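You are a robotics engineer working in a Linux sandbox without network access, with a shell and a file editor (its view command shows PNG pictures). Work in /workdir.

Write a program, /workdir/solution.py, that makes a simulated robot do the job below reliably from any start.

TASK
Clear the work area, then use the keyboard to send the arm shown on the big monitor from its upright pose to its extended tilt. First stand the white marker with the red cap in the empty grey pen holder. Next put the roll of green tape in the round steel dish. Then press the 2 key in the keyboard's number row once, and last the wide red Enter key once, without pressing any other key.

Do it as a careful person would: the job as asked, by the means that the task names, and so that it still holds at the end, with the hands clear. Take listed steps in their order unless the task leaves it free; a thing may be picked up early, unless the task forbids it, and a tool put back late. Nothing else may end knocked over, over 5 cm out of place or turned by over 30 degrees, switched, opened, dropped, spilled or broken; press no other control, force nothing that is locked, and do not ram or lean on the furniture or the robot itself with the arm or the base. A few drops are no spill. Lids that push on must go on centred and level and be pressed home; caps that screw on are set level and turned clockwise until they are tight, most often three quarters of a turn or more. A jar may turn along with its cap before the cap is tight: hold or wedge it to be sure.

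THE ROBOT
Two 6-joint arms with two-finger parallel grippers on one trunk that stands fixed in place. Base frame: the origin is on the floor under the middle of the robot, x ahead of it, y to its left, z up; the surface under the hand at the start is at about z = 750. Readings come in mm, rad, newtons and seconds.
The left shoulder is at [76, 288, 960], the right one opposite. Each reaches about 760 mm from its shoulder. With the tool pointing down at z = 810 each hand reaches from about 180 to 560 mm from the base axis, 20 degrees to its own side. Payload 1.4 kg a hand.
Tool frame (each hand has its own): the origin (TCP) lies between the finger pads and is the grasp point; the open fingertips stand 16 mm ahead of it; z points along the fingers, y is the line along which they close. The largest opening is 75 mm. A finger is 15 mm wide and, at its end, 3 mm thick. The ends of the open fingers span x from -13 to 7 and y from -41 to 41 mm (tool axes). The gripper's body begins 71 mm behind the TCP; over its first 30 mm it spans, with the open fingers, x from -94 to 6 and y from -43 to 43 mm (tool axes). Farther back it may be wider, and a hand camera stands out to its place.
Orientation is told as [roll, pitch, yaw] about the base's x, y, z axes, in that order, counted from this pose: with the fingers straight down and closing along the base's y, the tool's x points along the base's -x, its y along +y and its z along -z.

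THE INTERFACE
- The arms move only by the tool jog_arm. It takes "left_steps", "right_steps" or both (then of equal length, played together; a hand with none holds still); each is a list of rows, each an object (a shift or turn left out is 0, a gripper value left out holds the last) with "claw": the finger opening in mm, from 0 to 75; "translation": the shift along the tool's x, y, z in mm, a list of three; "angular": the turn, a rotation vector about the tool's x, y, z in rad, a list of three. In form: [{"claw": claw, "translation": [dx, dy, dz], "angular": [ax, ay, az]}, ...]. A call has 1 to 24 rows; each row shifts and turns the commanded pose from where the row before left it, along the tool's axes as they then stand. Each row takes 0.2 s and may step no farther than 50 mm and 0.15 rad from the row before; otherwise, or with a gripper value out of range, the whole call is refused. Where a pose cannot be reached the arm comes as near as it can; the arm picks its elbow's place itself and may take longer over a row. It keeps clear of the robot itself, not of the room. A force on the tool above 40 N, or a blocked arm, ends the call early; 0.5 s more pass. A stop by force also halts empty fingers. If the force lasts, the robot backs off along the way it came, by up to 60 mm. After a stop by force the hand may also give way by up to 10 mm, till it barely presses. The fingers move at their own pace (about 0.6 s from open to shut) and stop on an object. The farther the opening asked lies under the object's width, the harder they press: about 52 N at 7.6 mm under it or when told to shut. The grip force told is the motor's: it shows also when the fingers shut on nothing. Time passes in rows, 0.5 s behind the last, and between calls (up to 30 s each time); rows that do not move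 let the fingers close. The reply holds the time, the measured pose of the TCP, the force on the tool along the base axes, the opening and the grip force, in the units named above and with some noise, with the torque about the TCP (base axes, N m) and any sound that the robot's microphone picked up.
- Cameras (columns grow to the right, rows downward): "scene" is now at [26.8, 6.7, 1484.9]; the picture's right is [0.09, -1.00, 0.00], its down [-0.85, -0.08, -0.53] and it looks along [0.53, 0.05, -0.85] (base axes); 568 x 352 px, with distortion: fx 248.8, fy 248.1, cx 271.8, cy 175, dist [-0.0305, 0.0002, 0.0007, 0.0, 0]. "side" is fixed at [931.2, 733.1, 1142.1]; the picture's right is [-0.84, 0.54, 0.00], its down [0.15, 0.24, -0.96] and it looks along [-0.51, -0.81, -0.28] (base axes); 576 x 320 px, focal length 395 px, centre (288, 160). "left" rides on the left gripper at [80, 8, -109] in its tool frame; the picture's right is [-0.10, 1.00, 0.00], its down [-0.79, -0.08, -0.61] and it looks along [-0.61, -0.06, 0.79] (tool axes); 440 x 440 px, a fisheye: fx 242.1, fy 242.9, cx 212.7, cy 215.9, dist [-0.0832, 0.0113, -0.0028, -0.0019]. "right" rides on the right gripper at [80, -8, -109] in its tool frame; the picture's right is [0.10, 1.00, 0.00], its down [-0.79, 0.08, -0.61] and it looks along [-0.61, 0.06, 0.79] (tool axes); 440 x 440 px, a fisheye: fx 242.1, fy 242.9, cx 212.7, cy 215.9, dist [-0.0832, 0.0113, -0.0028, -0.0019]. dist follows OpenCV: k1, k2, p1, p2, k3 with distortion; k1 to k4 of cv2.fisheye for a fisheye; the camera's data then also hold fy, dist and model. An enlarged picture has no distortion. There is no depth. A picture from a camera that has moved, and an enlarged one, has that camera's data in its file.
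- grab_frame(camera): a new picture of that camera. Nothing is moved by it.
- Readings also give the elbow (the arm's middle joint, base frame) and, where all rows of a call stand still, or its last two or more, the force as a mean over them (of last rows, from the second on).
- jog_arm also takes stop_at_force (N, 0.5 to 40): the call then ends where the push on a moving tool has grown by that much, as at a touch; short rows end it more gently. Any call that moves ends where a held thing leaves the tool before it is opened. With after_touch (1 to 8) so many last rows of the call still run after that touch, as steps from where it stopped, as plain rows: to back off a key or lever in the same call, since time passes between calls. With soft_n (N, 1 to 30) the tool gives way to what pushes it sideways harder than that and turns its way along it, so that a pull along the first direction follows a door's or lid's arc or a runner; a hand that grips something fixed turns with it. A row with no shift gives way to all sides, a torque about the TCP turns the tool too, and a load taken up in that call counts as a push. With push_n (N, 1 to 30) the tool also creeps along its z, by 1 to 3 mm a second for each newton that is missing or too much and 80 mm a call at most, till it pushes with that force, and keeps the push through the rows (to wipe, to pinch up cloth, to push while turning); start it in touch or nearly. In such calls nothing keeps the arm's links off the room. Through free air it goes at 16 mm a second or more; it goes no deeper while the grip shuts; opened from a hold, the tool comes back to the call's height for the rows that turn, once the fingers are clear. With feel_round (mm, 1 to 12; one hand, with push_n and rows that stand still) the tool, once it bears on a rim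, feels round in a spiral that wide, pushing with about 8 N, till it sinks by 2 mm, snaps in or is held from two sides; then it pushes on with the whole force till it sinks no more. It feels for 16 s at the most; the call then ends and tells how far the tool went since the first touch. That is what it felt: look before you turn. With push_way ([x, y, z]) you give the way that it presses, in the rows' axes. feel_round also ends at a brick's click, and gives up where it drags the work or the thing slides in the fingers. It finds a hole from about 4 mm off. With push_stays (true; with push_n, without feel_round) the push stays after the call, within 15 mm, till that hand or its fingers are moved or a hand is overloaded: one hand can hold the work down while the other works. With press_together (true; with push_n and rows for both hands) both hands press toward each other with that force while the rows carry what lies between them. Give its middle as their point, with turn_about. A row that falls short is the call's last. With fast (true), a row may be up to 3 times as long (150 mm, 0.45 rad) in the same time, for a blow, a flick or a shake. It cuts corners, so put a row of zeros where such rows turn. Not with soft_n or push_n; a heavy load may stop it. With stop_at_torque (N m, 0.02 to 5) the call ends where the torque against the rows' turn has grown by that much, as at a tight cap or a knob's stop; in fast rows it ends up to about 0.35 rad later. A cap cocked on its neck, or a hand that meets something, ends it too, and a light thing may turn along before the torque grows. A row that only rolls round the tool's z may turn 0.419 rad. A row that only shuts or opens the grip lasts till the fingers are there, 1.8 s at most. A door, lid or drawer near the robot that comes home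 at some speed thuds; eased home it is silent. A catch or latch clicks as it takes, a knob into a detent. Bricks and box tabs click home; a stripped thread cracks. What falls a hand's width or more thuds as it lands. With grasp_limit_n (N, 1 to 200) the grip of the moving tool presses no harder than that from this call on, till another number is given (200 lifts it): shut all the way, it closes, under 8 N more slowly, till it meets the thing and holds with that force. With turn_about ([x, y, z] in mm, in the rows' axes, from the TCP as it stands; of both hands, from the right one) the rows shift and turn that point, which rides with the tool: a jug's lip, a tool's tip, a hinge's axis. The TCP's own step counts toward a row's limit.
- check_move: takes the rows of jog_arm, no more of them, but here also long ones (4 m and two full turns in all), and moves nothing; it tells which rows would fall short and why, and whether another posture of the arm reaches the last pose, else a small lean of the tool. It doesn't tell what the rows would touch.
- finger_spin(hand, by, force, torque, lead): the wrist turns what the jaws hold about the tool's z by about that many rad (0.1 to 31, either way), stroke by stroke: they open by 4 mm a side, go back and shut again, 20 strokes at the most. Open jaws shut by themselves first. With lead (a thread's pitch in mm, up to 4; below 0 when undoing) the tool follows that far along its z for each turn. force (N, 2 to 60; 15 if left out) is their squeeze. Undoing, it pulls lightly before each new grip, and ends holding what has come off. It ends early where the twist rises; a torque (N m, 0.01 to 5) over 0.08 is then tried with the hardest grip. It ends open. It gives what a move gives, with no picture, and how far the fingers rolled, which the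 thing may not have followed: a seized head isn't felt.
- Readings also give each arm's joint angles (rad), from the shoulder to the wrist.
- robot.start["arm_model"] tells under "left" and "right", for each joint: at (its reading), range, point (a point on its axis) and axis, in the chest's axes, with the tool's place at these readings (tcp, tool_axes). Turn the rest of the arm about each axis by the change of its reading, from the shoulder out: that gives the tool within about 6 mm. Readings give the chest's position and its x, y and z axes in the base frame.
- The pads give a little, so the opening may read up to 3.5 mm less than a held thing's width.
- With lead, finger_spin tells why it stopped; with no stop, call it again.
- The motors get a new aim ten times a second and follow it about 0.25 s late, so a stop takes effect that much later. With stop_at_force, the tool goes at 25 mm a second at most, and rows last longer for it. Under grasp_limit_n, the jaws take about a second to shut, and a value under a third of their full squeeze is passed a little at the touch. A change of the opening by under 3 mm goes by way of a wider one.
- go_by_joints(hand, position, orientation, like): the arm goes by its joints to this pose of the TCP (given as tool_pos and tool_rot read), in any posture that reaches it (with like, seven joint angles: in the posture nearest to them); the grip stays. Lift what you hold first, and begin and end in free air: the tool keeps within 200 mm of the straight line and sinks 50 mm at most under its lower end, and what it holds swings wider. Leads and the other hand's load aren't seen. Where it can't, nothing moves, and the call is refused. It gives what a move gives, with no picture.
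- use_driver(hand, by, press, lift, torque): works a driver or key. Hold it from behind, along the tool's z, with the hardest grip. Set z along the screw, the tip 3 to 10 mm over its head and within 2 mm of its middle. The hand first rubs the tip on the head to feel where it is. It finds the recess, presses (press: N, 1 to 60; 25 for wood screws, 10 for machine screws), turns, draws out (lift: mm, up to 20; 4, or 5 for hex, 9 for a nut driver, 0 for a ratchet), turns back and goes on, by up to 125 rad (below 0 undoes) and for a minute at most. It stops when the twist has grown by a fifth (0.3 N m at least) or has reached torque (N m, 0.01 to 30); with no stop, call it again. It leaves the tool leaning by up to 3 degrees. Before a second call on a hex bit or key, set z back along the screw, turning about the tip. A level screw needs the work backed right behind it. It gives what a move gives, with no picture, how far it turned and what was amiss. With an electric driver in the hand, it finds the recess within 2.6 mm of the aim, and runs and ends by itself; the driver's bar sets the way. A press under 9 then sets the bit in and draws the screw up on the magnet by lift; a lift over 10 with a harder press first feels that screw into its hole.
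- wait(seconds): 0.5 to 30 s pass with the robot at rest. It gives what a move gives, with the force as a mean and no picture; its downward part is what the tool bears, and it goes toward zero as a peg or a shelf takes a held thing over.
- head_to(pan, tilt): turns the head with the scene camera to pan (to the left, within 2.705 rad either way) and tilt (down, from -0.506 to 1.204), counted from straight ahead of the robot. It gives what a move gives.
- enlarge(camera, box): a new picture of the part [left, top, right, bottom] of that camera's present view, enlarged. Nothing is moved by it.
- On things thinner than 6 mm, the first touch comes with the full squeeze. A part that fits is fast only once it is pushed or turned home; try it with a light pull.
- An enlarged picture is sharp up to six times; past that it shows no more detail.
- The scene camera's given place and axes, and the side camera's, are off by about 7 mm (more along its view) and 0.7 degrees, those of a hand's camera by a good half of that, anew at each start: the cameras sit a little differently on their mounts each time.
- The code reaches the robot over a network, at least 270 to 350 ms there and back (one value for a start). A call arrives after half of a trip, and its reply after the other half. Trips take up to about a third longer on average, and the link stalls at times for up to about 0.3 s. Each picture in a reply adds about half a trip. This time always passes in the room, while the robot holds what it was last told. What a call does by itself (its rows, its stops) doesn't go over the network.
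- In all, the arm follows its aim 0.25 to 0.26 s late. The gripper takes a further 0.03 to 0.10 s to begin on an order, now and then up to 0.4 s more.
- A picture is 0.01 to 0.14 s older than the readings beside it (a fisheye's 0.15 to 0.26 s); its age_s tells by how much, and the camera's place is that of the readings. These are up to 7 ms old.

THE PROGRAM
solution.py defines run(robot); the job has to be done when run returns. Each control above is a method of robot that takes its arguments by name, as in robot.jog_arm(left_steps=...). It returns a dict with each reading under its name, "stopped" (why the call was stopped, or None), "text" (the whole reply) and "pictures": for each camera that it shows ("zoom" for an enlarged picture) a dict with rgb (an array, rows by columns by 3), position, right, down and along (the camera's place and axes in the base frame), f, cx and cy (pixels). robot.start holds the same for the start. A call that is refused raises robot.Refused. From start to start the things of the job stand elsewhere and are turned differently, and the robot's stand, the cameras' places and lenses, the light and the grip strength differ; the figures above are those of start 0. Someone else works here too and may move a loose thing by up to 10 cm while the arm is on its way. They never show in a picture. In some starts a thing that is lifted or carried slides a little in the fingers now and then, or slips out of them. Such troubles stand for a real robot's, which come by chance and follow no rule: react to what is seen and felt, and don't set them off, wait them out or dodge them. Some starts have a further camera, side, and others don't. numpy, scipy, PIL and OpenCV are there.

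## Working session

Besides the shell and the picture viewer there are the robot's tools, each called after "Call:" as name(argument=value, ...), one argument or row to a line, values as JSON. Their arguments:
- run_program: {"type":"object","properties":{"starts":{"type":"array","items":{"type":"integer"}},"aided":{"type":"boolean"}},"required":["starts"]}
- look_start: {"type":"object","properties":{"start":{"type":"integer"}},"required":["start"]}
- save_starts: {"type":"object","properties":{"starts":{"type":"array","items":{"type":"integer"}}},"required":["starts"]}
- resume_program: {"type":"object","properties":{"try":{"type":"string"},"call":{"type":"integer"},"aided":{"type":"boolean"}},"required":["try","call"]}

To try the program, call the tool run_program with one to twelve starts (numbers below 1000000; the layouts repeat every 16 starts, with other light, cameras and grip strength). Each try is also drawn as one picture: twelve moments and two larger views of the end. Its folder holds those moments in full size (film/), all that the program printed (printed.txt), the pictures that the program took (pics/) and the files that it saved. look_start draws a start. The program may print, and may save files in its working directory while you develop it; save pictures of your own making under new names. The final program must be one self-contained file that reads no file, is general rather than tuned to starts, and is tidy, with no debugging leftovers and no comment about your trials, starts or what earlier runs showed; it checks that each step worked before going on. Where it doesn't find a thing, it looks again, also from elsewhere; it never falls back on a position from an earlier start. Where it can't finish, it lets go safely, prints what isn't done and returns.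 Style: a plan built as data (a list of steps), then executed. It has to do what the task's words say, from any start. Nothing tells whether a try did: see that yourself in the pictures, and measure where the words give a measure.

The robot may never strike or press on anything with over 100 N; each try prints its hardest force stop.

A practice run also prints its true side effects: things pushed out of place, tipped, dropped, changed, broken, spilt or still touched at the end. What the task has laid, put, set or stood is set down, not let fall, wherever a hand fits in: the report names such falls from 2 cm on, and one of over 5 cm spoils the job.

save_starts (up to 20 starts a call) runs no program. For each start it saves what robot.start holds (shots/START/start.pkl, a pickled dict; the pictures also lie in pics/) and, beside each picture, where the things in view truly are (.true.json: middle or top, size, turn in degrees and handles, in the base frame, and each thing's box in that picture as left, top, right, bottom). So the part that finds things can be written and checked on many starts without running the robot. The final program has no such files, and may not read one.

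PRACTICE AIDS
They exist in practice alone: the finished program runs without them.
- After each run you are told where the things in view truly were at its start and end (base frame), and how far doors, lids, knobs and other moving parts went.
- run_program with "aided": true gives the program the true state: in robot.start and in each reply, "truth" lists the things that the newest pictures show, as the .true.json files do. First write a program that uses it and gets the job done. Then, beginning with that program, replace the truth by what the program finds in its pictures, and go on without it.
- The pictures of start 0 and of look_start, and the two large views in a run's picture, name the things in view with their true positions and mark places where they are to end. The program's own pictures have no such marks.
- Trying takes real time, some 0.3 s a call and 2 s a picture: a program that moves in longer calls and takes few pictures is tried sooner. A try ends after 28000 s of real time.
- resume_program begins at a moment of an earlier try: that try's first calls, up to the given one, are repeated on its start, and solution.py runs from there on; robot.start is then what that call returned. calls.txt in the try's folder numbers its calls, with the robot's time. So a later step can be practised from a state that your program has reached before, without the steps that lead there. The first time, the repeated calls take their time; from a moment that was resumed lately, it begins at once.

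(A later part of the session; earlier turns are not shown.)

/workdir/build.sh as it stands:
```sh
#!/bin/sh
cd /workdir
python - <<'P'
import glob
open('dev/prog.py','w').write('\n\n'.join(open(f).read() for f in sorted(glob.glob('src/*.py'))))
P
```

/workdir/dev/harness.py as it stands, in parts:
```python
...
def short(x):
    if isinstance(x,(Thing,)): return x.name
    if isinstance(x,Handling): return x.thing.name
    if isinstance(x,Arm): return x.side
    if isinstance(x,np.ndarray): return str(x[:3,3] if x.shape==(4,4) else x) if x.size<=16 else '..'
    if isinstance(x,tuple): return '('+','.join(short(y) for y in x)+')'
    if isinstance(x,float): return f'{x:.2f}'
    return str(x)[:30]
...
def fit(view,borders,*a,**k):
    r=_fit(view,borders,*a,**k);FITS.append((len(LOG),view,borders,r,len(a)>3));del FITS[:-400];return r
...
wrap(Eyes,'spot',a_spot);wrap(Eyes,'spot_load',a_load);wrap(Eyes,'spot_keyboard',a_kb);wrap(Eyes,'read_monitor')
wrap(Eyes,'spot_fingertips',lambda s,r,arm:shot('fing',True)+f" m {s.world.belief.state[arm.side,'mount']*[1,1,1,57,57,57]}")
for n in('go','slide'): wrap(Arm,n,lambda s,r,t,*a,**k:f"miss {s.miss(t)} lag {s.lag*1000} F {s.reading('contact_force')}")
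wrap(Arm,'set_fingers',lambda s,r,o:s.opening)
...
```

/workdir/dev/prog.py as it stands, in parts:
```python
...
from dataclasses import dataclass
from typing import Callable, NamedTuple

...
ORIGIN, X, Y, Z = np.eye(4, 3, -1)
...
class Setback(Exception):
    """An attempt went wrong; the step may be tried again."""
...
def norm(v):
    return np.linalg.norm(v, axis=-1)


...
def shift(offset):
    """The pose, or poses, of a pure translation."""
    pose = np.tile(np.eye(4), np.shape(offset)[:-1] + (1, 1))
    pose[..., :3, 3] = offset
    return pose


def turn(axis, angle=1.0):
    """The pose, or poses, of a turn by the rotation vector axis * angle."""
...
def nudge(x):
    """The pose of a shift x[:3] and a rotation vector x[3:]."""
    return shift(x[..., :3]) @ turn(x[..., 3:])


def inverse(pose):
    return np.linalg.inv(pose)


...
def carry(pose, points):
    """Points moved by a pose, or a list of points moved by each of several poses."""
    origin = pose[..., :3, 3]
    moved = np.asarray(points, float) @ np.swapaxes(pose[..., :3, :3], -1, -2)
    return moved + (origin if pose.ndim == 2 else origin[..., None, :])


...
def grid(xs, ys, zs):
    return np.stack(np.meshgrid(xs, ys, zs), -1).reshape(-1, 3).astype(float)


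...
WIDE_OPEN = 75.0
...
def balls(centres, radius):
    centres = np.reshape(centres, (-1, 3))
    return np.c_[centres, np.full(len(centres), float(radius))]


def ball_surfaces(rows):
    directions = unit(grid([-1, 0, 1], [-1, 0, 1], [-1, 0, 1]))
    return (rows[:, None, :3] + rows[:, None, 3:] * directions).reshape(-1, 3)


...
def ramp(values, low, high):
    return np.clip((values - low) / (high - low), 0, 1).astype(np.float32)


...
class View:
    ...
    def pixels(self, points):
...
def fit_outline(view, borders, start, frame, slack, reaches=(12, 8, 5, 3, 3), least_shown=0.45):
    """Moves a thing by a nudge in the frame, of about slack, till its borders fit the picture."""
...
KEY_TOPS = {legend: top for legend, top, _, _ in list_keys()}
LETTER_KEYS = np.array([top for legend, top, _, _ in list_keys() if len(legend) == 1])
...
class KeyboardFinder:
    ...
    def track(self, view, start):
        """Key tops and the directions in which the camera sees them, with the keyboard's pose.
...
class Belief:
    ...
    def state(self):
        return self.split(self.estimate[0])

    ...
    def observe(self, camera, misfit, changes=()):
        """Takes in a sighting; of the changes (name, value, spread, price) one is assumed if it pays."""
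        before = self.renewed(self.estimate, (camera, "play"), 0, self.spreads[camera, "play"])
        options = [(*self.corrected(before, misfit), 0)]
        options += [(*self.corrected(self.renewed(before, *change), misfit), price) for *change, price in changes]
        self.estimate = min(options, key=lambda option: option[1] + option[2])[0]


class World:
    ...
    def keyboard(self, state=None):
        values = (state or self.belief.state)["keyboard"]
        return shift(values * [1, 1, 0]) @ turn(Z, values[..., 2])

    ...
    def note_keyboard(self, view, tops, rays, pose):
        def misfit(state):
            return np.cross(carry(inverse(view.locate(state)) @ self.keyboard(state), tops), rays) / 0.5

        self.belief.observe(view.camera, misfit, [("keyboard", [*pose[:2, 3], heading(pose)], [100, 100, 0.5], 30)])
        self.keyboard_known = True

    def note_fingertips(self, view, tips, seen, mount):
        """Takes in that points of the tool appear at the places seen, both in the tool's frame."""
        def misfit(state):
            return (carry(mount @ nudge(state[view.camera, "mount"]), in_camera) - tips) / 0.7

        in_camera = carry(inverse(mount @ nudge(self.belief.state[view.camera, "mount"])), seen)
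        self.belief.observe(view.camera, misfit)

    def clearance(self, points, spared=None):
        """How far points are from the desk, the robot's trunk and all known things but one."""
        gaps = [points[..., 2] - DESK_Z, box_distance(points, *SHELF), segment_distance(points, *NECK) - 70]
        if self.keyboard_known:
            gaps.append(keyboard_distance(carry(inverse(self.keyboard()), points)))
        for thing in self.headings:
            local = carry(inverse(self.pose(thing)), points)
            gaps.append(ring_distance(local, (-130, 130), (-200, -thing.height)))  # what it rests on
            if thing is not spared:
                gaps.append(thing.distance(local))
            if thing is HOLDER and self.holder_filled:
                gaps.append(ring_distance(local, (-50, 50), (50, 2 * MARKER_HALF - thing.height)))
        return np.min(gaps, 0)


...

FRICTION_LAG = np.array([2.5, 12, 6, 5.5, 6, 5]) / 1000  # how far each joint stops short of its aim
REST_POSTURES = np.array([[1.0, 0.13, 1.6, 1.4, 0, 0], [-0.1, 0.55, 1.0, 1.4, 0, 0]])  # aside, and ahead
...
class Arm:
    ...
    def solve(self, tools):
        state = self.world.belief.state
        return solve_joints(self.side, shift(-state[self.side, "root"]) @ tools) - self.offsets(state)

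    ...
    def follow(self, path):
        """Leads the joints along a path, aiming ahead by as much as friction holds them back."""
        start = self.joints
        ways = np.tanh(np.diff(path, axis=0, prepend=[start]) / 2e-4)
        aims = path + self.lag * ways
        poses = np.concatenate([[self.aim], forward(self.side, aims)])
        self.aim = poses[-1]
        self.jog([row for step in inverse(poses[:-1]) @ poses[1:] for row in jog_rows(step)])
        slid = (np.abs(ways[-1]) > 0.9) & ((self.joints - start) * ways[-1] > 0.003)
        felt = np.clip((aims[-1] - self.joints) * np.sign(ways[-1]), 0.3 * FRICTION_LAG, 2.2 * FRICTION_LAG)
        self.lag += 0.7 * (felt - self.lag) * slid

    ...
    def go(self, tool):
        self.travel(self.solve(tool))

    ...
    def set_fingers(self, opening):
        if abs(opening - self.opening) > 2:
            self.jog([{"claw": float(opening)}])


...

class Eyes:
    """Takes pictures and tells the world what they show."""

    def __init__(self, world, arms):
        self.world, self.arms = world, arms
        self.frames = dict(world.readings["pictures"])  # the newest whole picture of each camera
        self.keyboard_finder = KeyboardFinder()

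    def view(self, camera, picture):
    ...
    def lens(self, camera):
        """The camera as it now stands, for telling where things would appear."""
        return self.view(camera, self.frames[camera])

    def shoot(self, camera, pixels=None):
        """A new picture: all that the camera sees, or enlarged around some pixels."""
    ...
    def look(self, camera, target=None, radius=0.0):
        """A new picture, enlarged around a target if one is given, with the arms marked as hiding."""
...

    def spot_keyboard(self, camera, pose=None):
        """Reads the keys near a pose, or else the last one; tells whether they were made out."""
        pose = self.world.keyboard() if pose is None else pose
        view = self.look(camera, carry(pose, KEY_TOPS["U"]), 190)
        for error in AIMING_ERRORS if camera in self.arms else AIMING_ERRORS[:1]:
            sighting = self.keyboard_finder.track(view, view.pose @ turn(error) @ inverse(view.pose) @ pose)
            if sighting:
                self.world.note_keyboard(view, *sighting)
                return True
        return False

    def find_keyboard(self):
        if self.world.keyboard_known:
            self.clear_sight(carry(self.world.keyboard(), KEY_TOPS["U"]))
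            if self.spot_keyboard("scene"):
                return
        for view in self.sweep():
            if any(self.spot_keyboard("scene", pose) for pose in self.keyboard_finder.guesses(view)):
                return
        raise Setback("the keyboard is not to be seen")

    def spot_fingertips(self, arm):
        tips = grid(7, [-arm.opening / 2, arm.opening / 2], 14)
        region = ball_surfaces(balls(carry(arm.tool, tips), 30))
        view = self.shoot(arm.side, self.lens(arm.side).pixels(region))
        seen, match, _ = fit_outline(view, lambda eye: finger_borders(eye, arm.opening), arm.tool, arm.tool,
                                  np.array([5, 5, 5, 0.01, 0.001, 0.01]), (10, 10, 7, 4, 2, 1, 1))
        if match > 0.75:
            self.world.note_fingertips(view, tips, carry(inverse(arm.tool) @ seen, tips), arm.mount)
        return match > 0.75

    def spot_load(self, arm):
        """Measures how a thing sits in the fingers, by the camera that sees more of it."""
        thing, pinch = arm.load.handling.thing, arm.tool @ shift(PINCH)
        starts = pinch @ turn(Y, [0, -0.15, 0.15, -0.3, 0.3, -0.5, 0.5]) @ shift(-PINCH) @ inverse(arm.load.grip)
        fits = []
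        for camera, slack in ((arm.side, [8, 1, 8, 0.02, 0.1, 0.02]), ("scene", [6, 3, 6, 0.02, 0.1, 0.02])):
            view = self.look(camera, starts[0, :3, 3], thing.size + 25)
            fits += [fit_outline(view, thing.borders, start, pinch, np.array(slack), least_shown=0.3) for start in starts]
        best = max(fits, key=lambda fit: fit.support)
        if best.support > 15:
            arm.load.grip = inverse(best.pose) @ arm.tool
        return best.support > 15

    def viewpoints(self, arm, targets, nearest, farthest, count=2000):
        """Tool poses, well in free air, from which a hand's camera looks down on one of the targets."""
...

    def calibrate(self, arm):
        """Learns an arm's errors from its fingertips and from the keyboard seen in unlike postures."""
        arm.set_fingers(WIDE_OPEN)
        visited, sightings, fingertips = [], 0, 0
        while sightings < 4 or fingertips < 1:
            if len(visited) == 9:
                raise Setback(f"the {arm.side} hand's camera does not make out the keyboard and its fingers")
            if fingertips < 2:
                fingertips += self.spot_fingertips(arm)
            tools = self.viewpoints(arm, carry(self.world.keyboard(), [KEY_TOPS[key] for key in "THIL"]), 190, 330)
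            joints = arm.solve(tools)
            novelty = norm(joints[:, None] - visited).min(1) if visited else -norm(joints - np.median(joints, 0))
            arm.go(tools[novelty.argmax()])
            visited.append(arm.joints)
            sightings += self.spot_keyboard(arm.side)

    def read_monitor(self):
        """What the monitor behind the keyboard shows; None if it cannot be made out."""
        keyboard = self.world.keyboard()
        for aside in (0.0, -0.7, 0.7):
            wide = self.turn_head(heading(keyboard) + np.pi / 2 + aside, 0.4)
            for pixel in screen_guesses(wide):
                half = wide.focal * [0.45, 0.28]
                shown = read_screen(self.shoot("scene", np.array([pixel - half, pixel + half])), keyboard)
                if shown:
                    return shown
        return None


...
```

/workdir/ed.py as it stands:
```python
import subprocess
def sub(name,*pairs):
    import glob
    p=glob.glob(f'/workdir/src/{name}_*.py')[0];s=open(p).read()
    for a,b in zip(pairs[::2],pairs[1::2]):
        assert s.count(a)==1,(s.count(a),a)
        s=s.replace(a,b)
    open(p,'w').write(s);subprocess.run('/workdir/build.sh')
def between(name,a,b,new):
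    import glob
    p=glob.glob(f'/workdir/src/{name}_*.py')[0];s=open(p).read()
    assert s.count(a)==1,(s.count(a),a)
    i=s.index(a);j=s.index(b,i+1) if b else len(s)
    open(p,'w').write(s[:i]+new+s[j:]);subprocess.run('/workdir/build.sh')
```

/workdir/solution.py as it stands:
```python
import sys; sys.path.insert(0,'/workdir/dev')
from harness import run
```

View /workdir/pics/m.png

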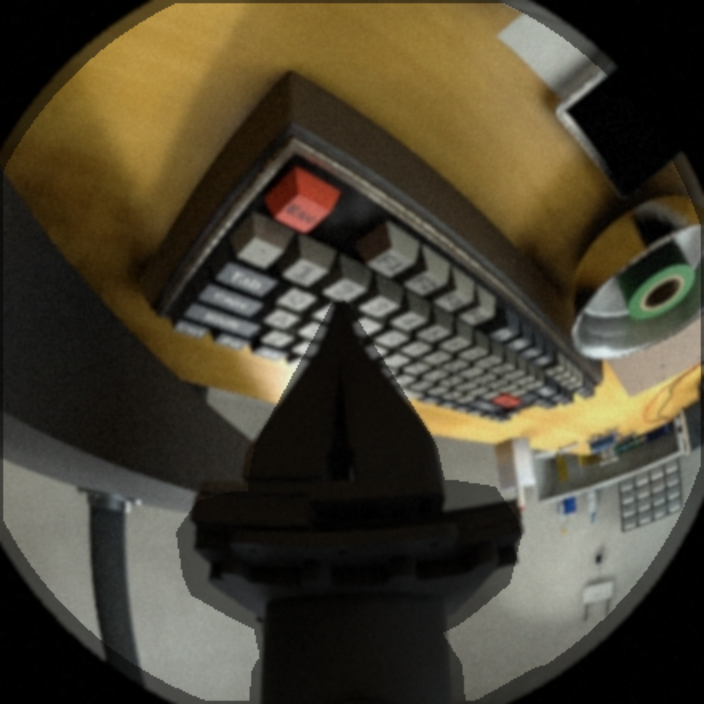

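```bash
cd /workdir; cp -r src /tmp/src_008; python - <<'P'
from ed import *
between('e','    def spot_keyboard(','    def find_keyboard(','''    def spot_keyboard(self, camera, pose=None):
        """Reads the keys near a pose, or else the last one: all of them, or the nearest ones enlarged."""
        pose = self.world.keyboard() if pose is None else pose
        eye = self.lens(camera).eye
        nearest = np.mean(sorted(carry(pose, LETTER_KEYS), key=lambda top: norm(top - eye))[:14], 0)
        for middle, radius in ((carry(pose, KEY_TOPS["U"]), 190), (nearest, 0.4 * norm(nearest - eye))):
            view = self.look(camera, middle, radius)
            for error in AIMING_ERRORS if camera in self.arms else [ORIGIN]:
                sighting = self.keyboard_finder.track(view, view.pose @ turn(error) @ inverse(view.pose) @ pose)
                if sighting:
                    self.world.note_keyboard(view, *sighting)
                    return True
        return False

''')
sub('e','(nearest, 0.4 * norm(nearest - eye))','(nearest, min(0.4 * norm(nearest - eye), 110))')
between('e','    def spot_fingertips(','    def spot_load(','''    def spot_fingertips(self, arm):
        """Where the open fingertips appear, in the camera's frame, and how much to trust that."""
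        region = ball_surfaces(balls(carry(arm.tool, FINGERTIPS), 30))
        view = self.shoot(arm.side, self.lens(arm.side).pixels(region))
        borders, slack = partial(finger_borders, opening=arm.opening), np.array([5, 5, 5, 0.01, 0.001, 0.01])
        fits = [fit_outline(view, borders, start, start, slack, (7, 7, 4, 2, 1, 1))
                for start in arm.tool @ shift(grid([-4, 4], [-4, 4], [-8, 0, 8]))]
        best = max(fits, key=lambda fit: fit.match)
        return carry(inverse(view.pose) @ best.pose, FINGERTIPS), ramp(best.match, 0.6, 1)

''')
between('e','    def calibrate(','    def read_monitor(','''    def calibrate(self, arm):
        """Learns an arm's errors from the keyboard and its fingertips, seen in unlike postures."""
        arm.set_fingers(WIDE_OPEN)
        visited, sightings, fingertips = [], 0, [self.spot_fingertips(arm)]
        while sightings < 4 or agreed(fingertips) is None:
            if len(visited) == 10:
                raise Setback(f"the {arm.side} hand's camera does not make out the keyboard and its fingers")
            tools = self.viewpoints(arm, carry(self.world.keyboard(), [KEY_TOPS[key] for key in "THIL"]), 190, 330)
            joints = arm.solve(tools)
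            novelty = norm(joints[:, None] - visited).min(1) if visited else -norm(joints - np.median(joints, 0))
            arm.go(tools[novelty.argmax()])
            visited.append(arm.joints)
            sightings += self.spot_keyboard(arm.side)
            if agreed(fingertips) is None:
                fingertips.append(self.spot_fingertips(arm))
        self.world.note_fingertips(arm, agreed(fingertips))

''')
sub('e','''class Eyes:''','''def agreed(sightings):
    """The points on which enough of the (points, trust) sightings agree, or None."""
    points, trust = (np.array(column) for column in zip(*sightings))
    votes = max((norm(points[:, None] - points).max(2) < 1.5) * trust, key=sum)
    return np.average(points, 0, votes) if votes.sum() > 1.6 else None


class Eyes:''')
between('c','    def note_fingertips(','    def clearance(','''    def note_fingertips(self, arm, in_camera):
        def misfit(state):
            return (carry(arm.mount @ nudge(state[arm.side, "mount"]), in_camera) - FINGERTIPS) / 0.4

        self.belief.observe(arm.side, misfit)

''')
sub('a','''from typing''','''from functools import partial
from typing''','''PINCH = ''','''FINGERTIPS = grid(7, [-WIDE_OPEN / 2, WIDE_OPEN / 2], 14)
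PINCH = ''')
sub('d','self.lag += 0.7 * (felt','self.lag += 0.4 * (felt','np.array([2.5, 12, 6, 5.5, 6, 5])','np.array([3, 12, 6, 5.5, 6, 4.5])')
s=open('dev/harness.py').read()
s=s.replace('''f" m {s.world.belief.state[arm.side,'mount']*[1,1,1,57,57,57]}")
for''','''f" d {(carry(arm.mount,r[0])-FINGERTIPS).mean(0)}")
for''').replace("if x.size<=16 else '..'","if x.shape==(4,4) or x.ndim<2 and x.size<=16 else '..'")
open('dev/harness.py','w').write(s)
P
cp dev/prog.py solution.py; python -m pyflakes solution.py 2>&1 | head; for s in 15 38 42; do grep -h "close_in\|lower " runs/008_start$s/diag.txt | cut -c1-70 | tr '\n' ';'; echo; done; grep -h "lower .*False" runs/008*/diag.txt | wc -l; grep -B1 -h "lower .*True" runs/008*/diag.txt | grep slide | sed 's/lag \[[^]]*\]//; s/-> None //; s/  */ /g'
```

```text
python3.13: No module named pyflakes
[84 159s] close_in right marker [-48.7   0.   10.7] -> False ;[90 169s] close_in right marker [46.6  0.  10.6] -> True ;[113 201s] lower right [ 0.  -0.  27.5] -> True ;[142 265s] close_in left tape [-11.3   2.    7.9] -> True ;[170 302s] lower left [  0.   -0.  -17.1] -> True ;
[79 134s] close_in right marker [-49.3  -2.4  10.2] -> True ;[106 170s] lower right [ 0.   0.  27.5] -> True ;[129 210s] close_in left tape [-4.9  1.8  9.7] -> False ;[135 217s] close_in left tape [-4.2  1.1  9.9] -> True ;[162 250s] lower left [  0.    0.  -24.4] -> True ;
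[91 147s] close_in right marker [-48.8   0.   10.7] -> True ;[114 178s] lower right [-0.  -0.  27.5] -> True ;[140 219s] close_in right tape [-4.2  1.1  9.9] -> False ;[149 232s] close_in right tape [-3.5  2.5  9.9] -> True ;[174 264s] lower right [  0.   0. -27.] -> True ;
0
[102 177s] slide right [402.7 -74.4 877.9] miss [-0.5 -1. -0. ] F [0.7, -1.0, 2.2]
[155 264s] slide left [580.6 239.4 780.5] miss [4.8 0.4 6.5] F [-2.0, -0.1, 5.5]
[105 175s] slide right [ 357.3 -144.9 877.1] miss [-0.6 -0.7 -2.3] F [3.6, -1.7, 0.1]
[161 257s] slide left [662.7 252.7 782.5] miss [ 7.6 -1. 6.9] F [6.4, -0.6, 3.5]
[99 159s] slide right [ 514.9 -300.9 869.7] miss [-0.8 1.2 -2.2] F [0.1, 0.7, 0.1]
[155 256s] slide left [619.8 189. 784.6] miss [ 0.4 -0.9 3.1] F [0.3, -0.2, 2.3]
[113 201s] slide right [ 370.1 -152.3 869.2] miss [-1. -0.1 -1.1] F [-0.2, -1.2, 1.6]
[170 302s] slide left [633.9 185.6 786.2] miss [ 7.4 -1.6 6.4] F [-9.6, 1.9, 3.0]
[106 170s] slide right [ 533.8 -307.9 880.8] miss [ 1.8 -0.9 -2.2] F [5.1, -4.2, 0.8]
[162 250s] slide left [454.9 236.7 778.2] miss [ 4.8 -1.8 6.6] F [-1.6, 0.3, 5.1]
[114 178s] slide right [ 31.7 -531.4 881.9] miss [-1. 1.3 0.2] F [-0.8, -0.8, 2.0]
[174 264s] slide right [ 582.2 -393.9 777.2] miss [5.2 0.3 6.6] F [-6.1, 1.5, 5.0]
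[111 191s] slide right [ 328.7 -139. 871.3] miss [-0.6 -0.2 -1.1] F [0.5, -0.2, 1.8]
[202 353s] slide left [629.3 226.1 777.4] miss [ 7.7 -1.8 7.3] F [1.7, -1.3, 2.9]
[100 164s] slide right [ 351.9 -212.7 879.4] miss [-2.2 0.9 -2.6] F [0.6, 2.3, 1.2]
[153 243s] slide left [623.4 238.1 782.5] miss [8.5 0.6 6. ] F [-7.5, 1.0, 3.7]
```

```bash
cd /workdir; ls; wc -l src/*.py; ls runs | tail -30; cat src/f_job.py
```

```text
build.sh
dev
ed.py
kin0.py
mont.py
pics
runs
shots
solution.py
src
start0
truth.py
  195 src/a_geometry.py
  546 src/b_vision.py
  136 src/c_world.py
  221 src/d_arm.py
  230 src/e_eyes.py
  454 src/f_job.py
 1782 total
002_start1
003_start1
003_start10
003_start12
003_start6
003_start7
004_start1
005_start4
006_start0
006_start10
006_start11
006_start6
007_start1
007_start16
007_start2
007_start22
007_start26
007_start3
007_start5
007_start7
008_start12
008_start13
008_start14
008_start15
008_start38
008_start42
008_start8
008_start9
# ---------------------------------------------------------------- how the things are handled

HOVER = 50.0            # how high above a grip the hand stops to look
SET_DOWN_GAP = 2.0      # how far above its bed a thing is let go
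KEY_CORNER = np.array([7.0, 0.0, 16.0])  # the edge of the shut fingers that presses a key
KEY_HOVER = 8.0         # how high above a key the fingers stop for a last look
KEY_STROKE = 5.5        # how far below a key's top they are sent
EXTENDED_LEAN = np.radians(28)  # beyond this the arm on the monitor counts as tilted


def grip_at(x, facing, tilt, height):
    """A tool pose in a thing's frame, as low as the fingertips may go over the surface under it."""
    reach = KEY_CORNER[0] * abs(np.sin(tilt)) + (KEY_CORNER[2] - PINCH[2]) * np.cos(tilt)
    return pointing([x, 0, max(0, reach + 2 - height)], facing, tilt)


def marker_grips():
    """Grips near either end, with their costs; the end that is held comes to stand uppermost."""
    return [(grip_at(44 * end, facing, np.radians(tilt), MARKER.height), 1.2 * (end < 0) + (max(tilt - 30, 0) / 12) ** 2)
            for end in (1, 0, -1) for facing in (0, np.pi) for tilt in (-24, -16, -8, 0, 10, 20, 30, 38, 46)]


def tape_grips():
    return [(grip_at(-4 * (tilt > 40), 0, np.radians(tilt), TAPE.height), (tilt / 50) ** 2)
            for tilt in (0, 10, 20, 27, 33, 38, 43, 48, 52, 55)]


def marker_approaches(grip):
    """Tool poses that lead to a grip, with their costs; fingers set askew turn the marker into line."""
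    skew, held = np.radians([0, -12, 12, -24, 24, -36, 36, -45, 45])[:, None], carry(grip, PINCH) * X
    return shift(held) @ turn(Z, skew) @ turn(X, [0, -0.08, 0.08]) @ shift(-held) @ grip, 6 * np.abs(skew)


def tape_approaches(grip):
    return turn(Z, full_turn(72)) @ grip, 0.0


def marker_berths(grip):
    """Poses of the marker standing in the holder, in the holder's frame, with their costs."""
    lean = np.radians([0, -4, 4, -8, 8])[:, None]
    upright = shift(Z * (MARKER_HALF - 45)) @ turn(-Y, np.copysign(np.pi / 2, grip[0, 3]))
    pivot = Z * (45 + FLOOR_THICKNESS + 2 * SET_DOWN_GAP - HOLDER.height)
    return shift(pivot) @ turn(Z, full_turn(72)) @ turn(Y, lean) @ upright, (lean / 0.1) ** 2


def tape_berths(grip):
    """Poses of the tape on the dish's floor, in the dish's frame, with their costs."""
    lean = np.radians([0, 5, 10, 15, 20, -5, -10])[:, None]
    aside = np.array([0, -8, -16, -22, 8, 16])[:, None, None]
    z = FLOOR_THICKNESS + SET_DOWN_GAP - DISH_HEIGHT + TAPE_HALF * np.cos(lean) + TAPE_RADIUS * np.abs(np.sin(lean))
    squared = turn(Z, np.arctan2(grip[0, 1], grip[1, 1]))
    poses = turn(Z, full_turn(72)) @ shift(vectors(aside, 0, z)) @ turn(Y, lean) @ squared
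    return poses, (lean / 0.25) ** 2 + (aside / 22) ** 2


@dataclass(frozen=True, eq=False)
class Handling:
    """How a thing is taken and put into its container."""
    thing: Thing
    container: Thing
    shape: np.ndarray     # the thing as balls
    width: float          # between the fingers
    opening: float        # of the fingers around it
    grips: list           # tool poses in the thing's frame, with their costs
    approaches: Callable  # the tool poses at the resting thing that give a grip, with their costs
    berths: Callable      # its poses in the container for a grip, with their costs
    descent: float        # from over the container's rim down to the berth
    retreat: tuple        # afterwards: how far back along the fingers, and how far up
    evidence: np.ndarray  # points of the container's frame, of which some then have the thing's colour


MARKER_IN_HOLDER = Handling(
    MARKER, HOLDER, balls(grid(np.linspace(-58.5, 58.5, 9), 0, 0), 9), 2 * MARKER_RADIUS, 46.0, marker_grips(),
    marker_approaches, marker_berths, 108.0, (45, 10),
    grid(np.arange(-42, 43, 3), np.arange(-39, 40, 3), np.arange(70, 92, 3)))
TAPE_IN_DISH = Handling(
    TAPE, DISH, balls(circle(22, 0, 10), 10), 2 * TAPE_RADIUS, WIDE_OPEN, tape_grips(),
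    tape_approaches, tape_berths, 56.0, (10, 55),
    np.vstack([circle(radius, z) for radius in range(10, 60, 4) for z in (-26, -22, -18)]))


def above(tool, height=HOVER):
    """A pose on the way down to a grip."""
    return shift(height * Z) @ tool @ shift(-0.15 * height * Z)


def resting_stances(arm, handling, grip, poses):
    """For each pose of the resting thing, the best tool pose for this grip and its cost."""
    approaches, costs = handling.approaches(grip)
    tools = poses[:, None] @ approaches.reshape(-1, 4, 4)
    costs = np.broadcast_to(costs, approaches.shape[:-2]).ravel() + arm.awkwardness(tools, handling.opening, handling.thing)
    usable = np.isfinite(costs)
    if usable.any():
        costs[usable] += 0.3 * arm.awkwardness(above(tools[usable]), handling.opening, handling.thing)
    return tools[np.arange(len(poses)), costs.argmin(1)], costs.min(1)


def berth_stance(arm, handling, grip, sight):
    """The best tool pose for letting go in the container with this grip, and its cost."""
    berths, costs = handling.berths(grip)
    tools = arm.world.pose(handling.container) @ berths @ grip
    costs = costs + arm.awkwardness(tools, handling.opening, handling.thing)
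    usable = np.isfinite(costs)
    if usable.any():
        hovers = shift(handling.descent * Z) @ tools[usable]
        for poses in (hovers, retreated(handling, tools[usable])):
            costs[usable] += 0.6 * arm.awkwardness(poses, handling.opening, handling.thing)
        costs[usable] += arm.hiding(np.nan_to_num(arm.solve(hovers)), sight)
    return tools[np.unravel_index(costs.argmin(), costs.shape)], costs.min()


def retreated(handling, tool):
    back, up = handling.retreat
    return shift(up * Z) @ tool @ shift(-back * Z)


# ---------------------------------------------------------------- the work

class Worker:
    """The actions and checks of which the plan is made."""

    def __init__(self, robot):
        self.world = World(robot)
        self.arms = [Arm(self.world, side) for side in SIDES]
        self.eyes = Eyes(self.world, {arm.side: arm for arm in self.arms})
        self.calibrated = []
        self.tried_stances = []  # at the keys
        self.strokes = []        # the legends of the keys that were aimed at ...
        self.clicks = []         # ... and of those that were heard to click

    def survey(self):
        self.eyes.find_keyboard()
        for thing in THINGS:
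            self.eyes.find(thing)
        for arm in self.arms:
            if arm not in self.calibrated:
                self.eyes.calibrate(self.alone(arm))
                self.calibrated.append(arm)

    def is_ready(self):
        return len(self.calibrated) == len(self.arms)

    def berth(self, arm, handling, grip):
        return berth_stance(arm, handling, grip, self.eyes.sight(self.world.place(handling.container)))

    def berth_costs(self, arm, handling):
        return np.array([cost + self.berth(arm, handling, grip)[1] for grip, cost in handling.grips])

    @staticmethod
    def resting_costs(arm, handling, poses):
        return np.array([resting_stances(arm, handling, grip, poses)[1] for grip, _ in handling.grips])

    def bare_places(self, thing):
        """Poses in which the thing could lie on the bare desk near its place."""
        middle = np.append(self.world.place(thing)[:2], DESK_Z)
        view = self.eyes.look("scene", middle, 300)
        places = middle + grid(np.arange(-210, 211, 30), np.arange(-210, 211, 30), 0)
        patches = places[:, None] + np.vstack([circle(radius, 0) for radius in np.arange(5, thing.size + 35, 6)])
        logs = view.sample(view.logs, patches)
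        wood = (is_wood(logs) > 0.5) & view.shows(patches)
        if wood.any():
            wood &= np.abs(logs - np.median(logs[wood], 0)).max(-1) < 0.45
        places = places[wood.mean(1) > 0.99] + Z * thing.height
        places = places[np.argsort(norm(places - middle))[:40]]
        return (shift(places)[:, None] @ turn(Z, thing.headings[::4])).reshape(-1, 4, 4)

    def choose_way(self, handling):
        """The arm that takes the thing, what each grip costs it later, and a stopover if one is needed."""
        now = self.world.pose(handling.thing)[None]
        taking = np.array([self.resting_costs(arm, handling, now) for arm in self.arms])
        putting = np.array([self.berth_costs(arm, handling) for arm in self.arms])[..., None]
        direct = (taking + putting).min((1, 2))
        if np.isfinite(direct.min()):
            return self.arms[direct.argmin()], putting[direct.argmin(), :, 0], None
        stopovers = self.bare_places(handling.thing)
        if len(stopovers):
            there = np.array([self.resting_costs(arm, handling, stopovers) for arm in self.arms])
            costs = (taking + there).min(1) + (there + putting).min((0, 1)) + norm((stopovers - now)[:, :3, 3]) / 200
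            if np.isfinite(costs.min()):
                index, stop = np.unravel_index(costs.argmin(), costs.shape)
                return self.arms[index], there[index, :, stop], stopovers[stop]
        raise Setback(f"no arm can bring the {handling.thing.name} into the {handling.container.name}")

    def put(self, handling):
        for thing in (handling.container, handling.thing):
            self.eyes.find(thing)
        for thing in (handling.container, handling.thing):
            arm = self.nearest_arm(self.world.place(thing))
            self.eyes.peer(arm, self.world.place(thing))
            self.eyes.spot(arm.side, thing, radius=40)
        arm, later_costs, stopover = self.choose_way(handling)
        if stopover is not None:
            self.take(arm, handling, later_costs)
            tools, costs = resting_stances(arm, handling, arm.load.grip, stopover[None])
            self.lay_down(arm, tools[0] if np.isfinite(costs[0]) else arm.load.taken_at)
            self.eyes.spot(arm.side, handling.thing, radius=40)
            arm, later_costs, stopover = self.choose_way(handling)
            if stopover is not None:
                raise Setback(f"the {handling.thing.name} still lies badly")
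        self.take(arm, handling, later_costs)
        self.stow(arm)

    def nearest_arm(self, place):
        return self.alone(min(self.arms, key=lambda arm: norm(place - arm_root(arm.side))))

    def alone(self, arm):
        """Sends the other arm out of this one's way."""
        for other in self.arms:
            if other is not arm:
                other.rest()
        return arm

    def take(self, arm, handling, later_costs):
        """Lifts a thing by the grip that suits both its present place and the next."""
        thing, world = handling.thing, self.world
        self.alone(arm).set_fingers(handling.opening)
        for _ in range(5):
            pose = world.pose(thing)
            costs = self.resting_costs(arm, handling, pose[None])[:, 0] + later_costs
            if np.isinf(costs.min()):
                raise Setback(f"the {thing.name} cannot be taken where it lies")
            grip = handling.grips[costs.argmin()][0]
            approach = inverse(pose) @ resting_stances(arm, handling, grip, pose[None])[0][0]
            if self.close_in(arm, thing, approach):
                break
        else:
            raise Setback(f"the {thing.name} does not stay in its place")
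        tool = world.pose(thing) @ approach
        arm.slide(tool, tolerance=2.5, stride=8)
        arm.set_fingers(0)
        if abs(arm.opening - handling.width) > 7:
            arm.set_fingers(handling.opening)
            raise Setback(f"the fingers missed the {thing.name}")
        arm.load = Load(handling, grip @ inverse(tool) @ arm.tool, arm.tool)
        del world.headings[thing]
        arm.slide(above(tool))
        self.eyes.spot_load(arm)

    def close_in(self, arm, thing, approach):
        """Nears a thing in stages, looking at each; tells whether it still lies as planned."""
        planned = self.world.pose(thing) @ approach

        def lies_as_planned():
            if not (self.eyes.spot(arm.side, thing, radius=25) or self.eyes.spot(arm.side, thing)
                    or self.eyes.spot("scene", thing)):
                raise Setback(f"the {thing.name} is gone from its place")
            tool = self.world.pose(thing) @ approach
            return np.abs(arm.solve(tool) - arm.solve(planned)).max() < 0.15 and norm((tool - planned)[:3, 3]) < 10

        arm.go(above(planned))
        if not lies_as_planned():
            return False
        arm.slide(above(self.world.pose(thing) @ approach, 22), tolerance=2)
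        if lies_as_planned():
            return True
        arm.slide(above(planned))
        return False

    def let_go(self, arm, away):
        arm.set_fingers(arm.load.handling.opening)
        arm.load = None
        arm.slide(away)

    def lay_down(self, arm, tool):
        thing, pose = arm.load.handling.thing, tool @ inverse(arm.load.grip)
        arm.go(above(tool))
        arm.slide(shift(SET_DOWN_GAP * Z) @ tool, tolerance=3)
        self.world.note_laid(thing, pose)
        self.let_go(arm, above(tool))

    def stow(self, arm):
        """Sets the load down in its container."""
        handling = arm.load.handling
        thing, container = handling.thing, handling.container
        for _ in range(8):
            tool, cost = self.berth(arm, handling, arm.load.grip)
            if np.isinf(cost):
                raise Setback(f"the {container.name} is out of reach with this grip")
            berth = shift(-self.world.place(container)) @ tool @ inverse(arm.load.grip)
            if self.lower(arm, berth):
                self.let_go(arm, retreated(handling, arm.tool))
                self.world.holder_filled |= container is HOLDER
                return
        raise Setback(f"the {thing.name} could not be lined up with the {container.name}")

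    def lower(self, arm, berth):
        """Brings the load to a berth in stages, looking at each; tells whether it stayed in line."""
        handling = arm.load.handling
        container, descent = handling.container, handling.descent

        def at(height):
            return shift(self.world.place(container) + height * Z) @ berth @ arm.load.grip

        def in_line(planned, tolerance):
            strayed = carry(planned - at(0), carry(inverse(arm.load.grip), handling.shape[:, :3]))
            room = joint_room(arm.solve(np.array([at(0), at(descent)])))
            return norm(strayed).max() < tolerance and room.min() > -0.03

        planned = at(0)
        arm.go(at(descent))
        if not self.eyes.spot_with_both(arm, container):
            if not self.eyes.glance(arm, container):
                self.eyes.find(container)
            if in_line(planned, 8):
                arm.go(at(descent))
        if not in_line(planned, 8):
            return False
        if not self.eyes.spot_load(arm):
            raise Setback(f"it is not to be seen how the {handling.thing.name} sits in the fingers")
        if not in_line(planned, 10):
            return False
        planned = at(0)
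        arm.slide(at(descent - 8), tolerance=2.5)
        arm.slide(at(descent - 28))
        self.eyes.spot_with_both(arm, container)
        self.eyes.spot_load(arm)
        if in_line(planned, 12):
            arm.slide(at(0), tolerance=4)
            if arm.miss(at(0))[2] < 10:
                return True
        arm.slide(shift(descent * Z) @ planned)
        return False

    def is_put(self, handling):
        """Whether the head and a hand see the thing's colour at the same points of the container."""
        self.eyes.find(handling.container)
        points = carry(self.world.pose(handling.container), handling.evidence)
        middle = points.mean(0)
        views = [self.eyes.look("scene", middle, 90)]
        arm = self.nearest_arm(middle)
        self.eyes.peer(arm, middle)
        views.append(self.eyes.look(arm.side, middle, 80))
        coloured = [view.sample(handling.thing.colour(view.logs), points) > 0.5 for view in views]
        inside = np.all(coloured, 0).sum() >= 15
        if handling.container is HOLDER:
            self.world.holder_filled = inside
        return inside

    def choose_stance(self, legend):
        """An arm, and its tool's pose on a key in the keyboard's frame, unlike those tried before."""
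        tilts = np.radians([25, 20, 30, 36, 42])[:, None]
        stances = shift(KEY_TOPS[legend]) @ turn(Z, full_turn(72)) @ pointing(-1.5 * X, 0.0, tilts, KEY_CORNER)
        tools = self.world.keyboard() @ stances
        costs = np.array([arm.awkwardness(shift(4 * Z) @ tools, 0) + arm.awkwardness(shift(40 * Z) @ tools, 0)
                          + 3 * ramp(legible_letters(shift(KEY_HOVER * Z) @ stances @ arm.mount), 14, 4)
                          for arm in self.arms]) + ((tilts - tilts[0]) / 0.25) ** 2
        for tried in self.tried_stances:
            costs += 2 * ramp(norm(((stances - tried) @ shift(-100 * Z))[..., :3, 3]), 30, 0)
        if np.isinf(costs.min()):
            raise Setback(f"the {legend} key is out of reach")
        index, tilt, facing = np.unravel_index(costs.argmin(), costs.shape)
        self.tried_stances.append(stances[tilt, facing])
        return self.arms[index], stances[tilt, facing]

    def press(self, legend):
        """Presses a key with the edge of the shut fingers, unless it has clicked already."""
        def at(height):
            return shift(height * Z) @ self.world.keyboard() @ stance

        if legend in self.clicks:
            return
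        self.eyes.find_keyboard()
        arm, stance = self.choose_stance(legend)
        self.alone(arm).rise()
        arm.set_fingers(0)
        arm.go(at(40))
        for height in (40, 20) + (KEY_HOVER,) * 6:
            arm.slide(at(height), stride=6)
            if not self.eyes.spot_keyboard(arm.side):
                raise Setback("the hand's camera does not make out the keys")
            if norm(arm.miss(at(KEY_HOVER)) * [1, 1, 0.7]) < 2:
                break
        else:
            raise Setback(f"the fingers do not come to rest over the {legend} key")
        depth = KEY_STROKE + 2 * self.strokes.count(legend)
        self.strokes.append(legend)
        heights = [*np.linspace(KEY_HOVER, -depth, 5)[1:], -depth - 0.4, 3, 12, 25, 40]
        self.world.sounds.clear()
        attempt(arm.follow, arm.solve(np.array([at(height) for height in heights])))
        if any("click" in sound for sound in self.world.sounds):
            self.clicks.append(legend)

    def is_selected(self, legend):
        """Whether the key's button is lit on the monitor; where none is seen, whether the key clicked."""
        screen = self.eyes.read_monitor()
        return screen.button == int(legend) if screen and screen.button else legend in self.clicks

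    def is_tilted(self, legend):
        """Whether the arm on the monitor has leant over; where it is not seen, whether the key clicked."""
        for _ in range(3):
            self.world.call("wait", seconds=2)
            screen = self.eyes.read_monitor()
            if screen and screen.lean > EXTENDED_LEAN:
                return True
        return not screen and legend in self.clicks

    def withdraw(self):
        """Puts back what a hand still holds, and takes both arms to their rest."""
        for arm in self.arms:
            if arm.load:
                self.world.call("wait", seconds=1)
                if arm.opening < arm.load.handling.width / 2:
                    arm.load = None
            if arm.load:
                arm.rise()
                self.lay_down(arm, arm.load.taken_at)
            arm.rest()


@dataclass(frozen=True)
class Step:
    goal: str
    action: Callable
    check: Callable
    arguments: tuple = ()
    tries: int = 4


PLAN = [
    Step("find the things and calibrate the arms", Worker.survey, Worker.is_ready),
    Step("stand the marker in the pen holder", Worker.put, Worker.is_put, (MARKER_IN_HOLDER,), 6),
    Step("put the tape in the dish", Worker.put, Worker.is_put, (TAPE_IN_DISH,), 6),
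    Step("press the 2 key", Worker.press, Worker.is_selected, ("2",)),
    Step("press the Enter key", Worker.press, Worker.is_tilted, ("Enter",)),
]


def attempt(action, *arguments):
    """The action's result, or None after a setback."""
    try:
        return action(*arguments)
    except Setback as setback:
        print(f"Setback: {setback}")
        return None


def carry_out(worker, step):
    for _ in range(step.tries):
        attempt(worker.withdraw)
        attempt(step.action, worker, *step.arguments)
        attempt(worker.withdraw)
        if attempt(step.check, worker, *step.arguments):
            return True
    return False


def run(robot):
    worker = Worker(robot)
    for index, step in enumerate(PLAN):
        if not carry_out(worker, step):
            print("Not done: " + "; ".join(left.goal for left in PLAN[index:]))
            break
        print(f"Done: {step.goal}")
    attempt(worker.withdraw)
```

Call:
run_program(
  starts=[100,101],
)

```text
start 100: the program ran to its end; ended at 342 s after 213 calls; force stops 0; side effects: none; picture: runs/009_start100/film.png
truly, at the start (base frame, mm): marker pen middle [496.0, -200.0, 759.0], turned -94.0 degrees; pen holder middle [415.0, -69.0, 797.0], turned 99.0 degrees; insulating tape middle [646.0, 3.0, 775.0], turned -90.0 degrees; steel parts dish middle [645.0, 240.0, 771.0], turned -90.0 degrees; two key middle [521.0, 396.0, 786.0], slid to -0.0 (shut 0.0, open 4.0); enter key middle [483.0, 180.0, 783.0], slid to -0.0 (shut 0.0, open 4.0); nut middle [425.0, -515.0, 754.0], turned -90.0 degrees; bolt middle [350.0, -520.0, 759.0], turned -10.0 degrees; washer middle [470.0, -520.0, 751.0], turned -90.0 degrees; nut middle [435.0, -545.0, 754.0], turned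 -70.0 degrees; bolt middle [340.0, -555.0, 759.0], turned 7.0 degrees; washer middle [490.0, -550.0, 751.0], turned -90.0 degrees; menu key middle [445.0, 194.0, 780.0], slid to -0.0 (shut 0.0, open 4.0); system key middle [445.0, 218.0, 780.0], slid to -0.0 (shut 0.0, open 4.0); right ctrl key middle [445.0, 170.0, 780.0], slid to -0.0 (shut 0.0, open 4.0); right alt key middle [445.0, 241.0, 780.0], slid to -0.0 (shut 0.0, open 4.0)
truly, at the end (base frame, mm): marker pen middle [414.0, -71.0, 821.0], turned 77.0 degrees; pen holder middle [415.0, -69.0, 797.0], turned 99.0 degrees; insulating tape middle [650.0, 239.0, 773.0], turned -61.0 degrees; steel parts dish middle [645.0, 240.0, 771.0], turned -90.0 degrees; two key middle [521.0, 396.0, 786.0], slid to -0.0 (shut 0.0, open 4.0); enter key middle [483.0, 180.0, 783.0], slid to -0.0 (shut 0.0, open 4.0); bolt middle [340.0, -555.0, 759.0], turned 7.0 degrees; bolt middle [350.0, -520.0, 759.0], turned -10.0 degrees; nut middle [425.0, -515.0, 754.0], turned -90.0 degrees; nut middle [435.0, -545.0, 754.0], turned -70.0 degrees; test disc middle [435.0, -700.0, 822.0], turned to -0.0 degrees (shut 0.0, open 360.0); shift key middle [464.0, 422.0, 782.0], slid to -0.0 (shut 0.0, open 4.0); motor test jig middle [435.0, -660.0, 780.0], turned -90.0 degrees; letter z key middle [464.0, 391.0, 781.0], slid to -0.0 (shut 0.0, open 4.0); caps lock key middle [483.0, 427.0, 783.0], slid to -0.0 (shut 0.0, open 4.0); letter x key middle [464.0, 372.0, 781.0], slid to -0.0 (shut 0.0, open 4.0)
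truly, parts that move: two key slides from 0 (shut) to 4 (open) mm: -0 at the start, -0 to -0 on the way, -0 at the end; enter key slides from 0 (shut) to 4 (open) mm: -0 at the start, -0 to -0 on the way, -0 at the end; menu key slides from 0 (shut) to 4 (open) mm: -0 at the start, -0 to -0 on the way, -0 at the end; system key slides from 0 (shut) to 4 (open) mm: -0 at the start, -0 to -0 on the way, -0 at the end; right ctrl key slides from 0 (shut) to 4 (open) mm: -0 at the start, -0 to -0 on the way, -0 at the end; right alt key slides from 0 (shut) to 4 (open) mm: -0 at the start, -0 to -0 on the way, -0 at the end; run switch turns from -22 (shut) to 22 (open) degrees: -22 at the start, -22 to -22 on the way, -22 at the end; ctrl key slides from 0 (shut) to 4 (open) mm: -0 at the start, -0 to -0 on the way, -0 at the end
Done: find the things and calibrate the arms
Done: stand the marker in the pen holder
Done: put the tape in the dish
Done: press the 2 key
Done: press the Enter key

start 101: the program ran to its end; ended at 352 s after 209 calls; force stops 0; side effects: none; picture: runs/009_start101/film.png
truly, at the start (base frame, mm): marker pen middle [475.0, -342.0, 759.0], turned 149.0 degrees; pen holder middle [544.0, -209.0, 797.0], turned 7.0 degrees; insulating tape middle [646.0, 3.0, 775.0], turned -90.0 degrees; steel parts dish middle [645.0, 240.0, 771.0], turned -90.0 degrees; two key middle [521.0, 396.0, 786.0], slid to -0.0 (shut 0.0, open 4.0); enter key middle [483.0, 180.0, 783.0], slid to -0.0 (shut 0.0, open 4.0); nut middle [425.0, -515.0, 754.0], turned -90.0 degrees; bolt middle [350.0, -520.0, 759.0], turned -10.0 degrees; washer middle [470.0, -520.0, 751.0], turned -90.0 degrees; nut middle [435.0, -545.0, 754.0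], turned -70.0 degrees; bolt middle [340.0, -555.0, 759.0], turned 7.0 degrees; washer middle [490.0, -550.0, 751.0], turned -90.0 degrees; run switch middle [417.0, -611.0, 794.0], turned to -22.0 degrees (shut -22.0, open 22.0); left arrow key middle [445.0, 144.0, 780.0], slid to -0.0 (shut 0.0, open 4.0); right ctrl key middle [445.0, 170.0, 780.0], slid to -0.0 (shut 0.0, open 4.0); down arrow key middle [445.0, 125.0, 780.0], slid to -0.0 (shut 0.0, open 4.0)
truly, at the end (base frame, mm): marker pen middle [541.0, -211.0, 821.0], turned -63.0 degrees; pen holder middle [544.0, -209.0, 797.0], turned 7.0 degrees; insulating tape middle [649.0, 239.0, 773.0], turned -75.0 degrees; steel parts dish middle [645.0, 240.0, 771.0], turned -90.0 degrees; two key middle [521.0, 396.0, 786.0], slid to -0.0 (shut 0.0, open 4.0); enter key middle [483.0, 180.0, 783.0], slid to -0.0 (shut 0.0, open 4.0); bolt middle [340.0, -555.0, 759.0], turned 7.0 degrees; bolt middle [350.0, -520.0, 759.0], turned -10.0 degrees; run switch middle [417.0, -611.0, 794.0], turned to -22.0 degrees (shut -22.0, open 22.0); nut middle [425.0, -515.0, 754.0], turned -90.0 degrees; nut middle [435.0, -545.0, 754.0], turned -70.0 degrees; test disc middle [435.0, -700.0, 822.0], turned to -0.0 degrees (shut 0.0, open 360.0); shift key middle [464.0, 422.0, 782.0], slid to -0.0 (shut 0.0, open 4.0); motor test jig middle [435.0, -660.0, 780.0], turned -90.0 degrees; letter x key middle [464.0, 372.0, 781.0], slid to -0.0 (shut 0.0, open 4.0); washer middle [470.0, -520.0, 751.0], turned -90.0 degrees
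truly, parts that move: two key slides from 0 (shut) to 4 (open) mm: -0 at the start, -0 to -0 on the way, -0 at the end; enter key slides from 0 (shut) to 4 (open) mm: -0 at the start, -0 to -0 on the way, -0 at the end; run switch turns from -22 (shut) to 22 (open) degrees: -22 at the start, -22 to -22 on the way, -22 at the end; left arrow key slides from 0 (shut) to 4 (open) mm: -0 at the start, -0 to -0 on the way, -0 at the end; right ctrl key slides from 0 (shut) to 4 (open) mm: -0 at the start, -0 to -0 on the way, -0 at the end; down arrow key slides from 0 (shut) to 4 (open) mm: -0 at the start, -0 to -0 on the way, -0 at the end; ctrl key slides from 0 (shut) to 4 (open) mm: -0 at the start, -0 to -0 on the way, -0 at the end; function key slides from 0 (shut) to 4 (open) mm: -0 at the start, -0 to -0 on the way, -0 at the end
Done: find the things and calibrate the arms
Done: stand the marker in the pen holder
Done: put the tape in the dish
Done: press the 2 key
Done: press the Enter key
```

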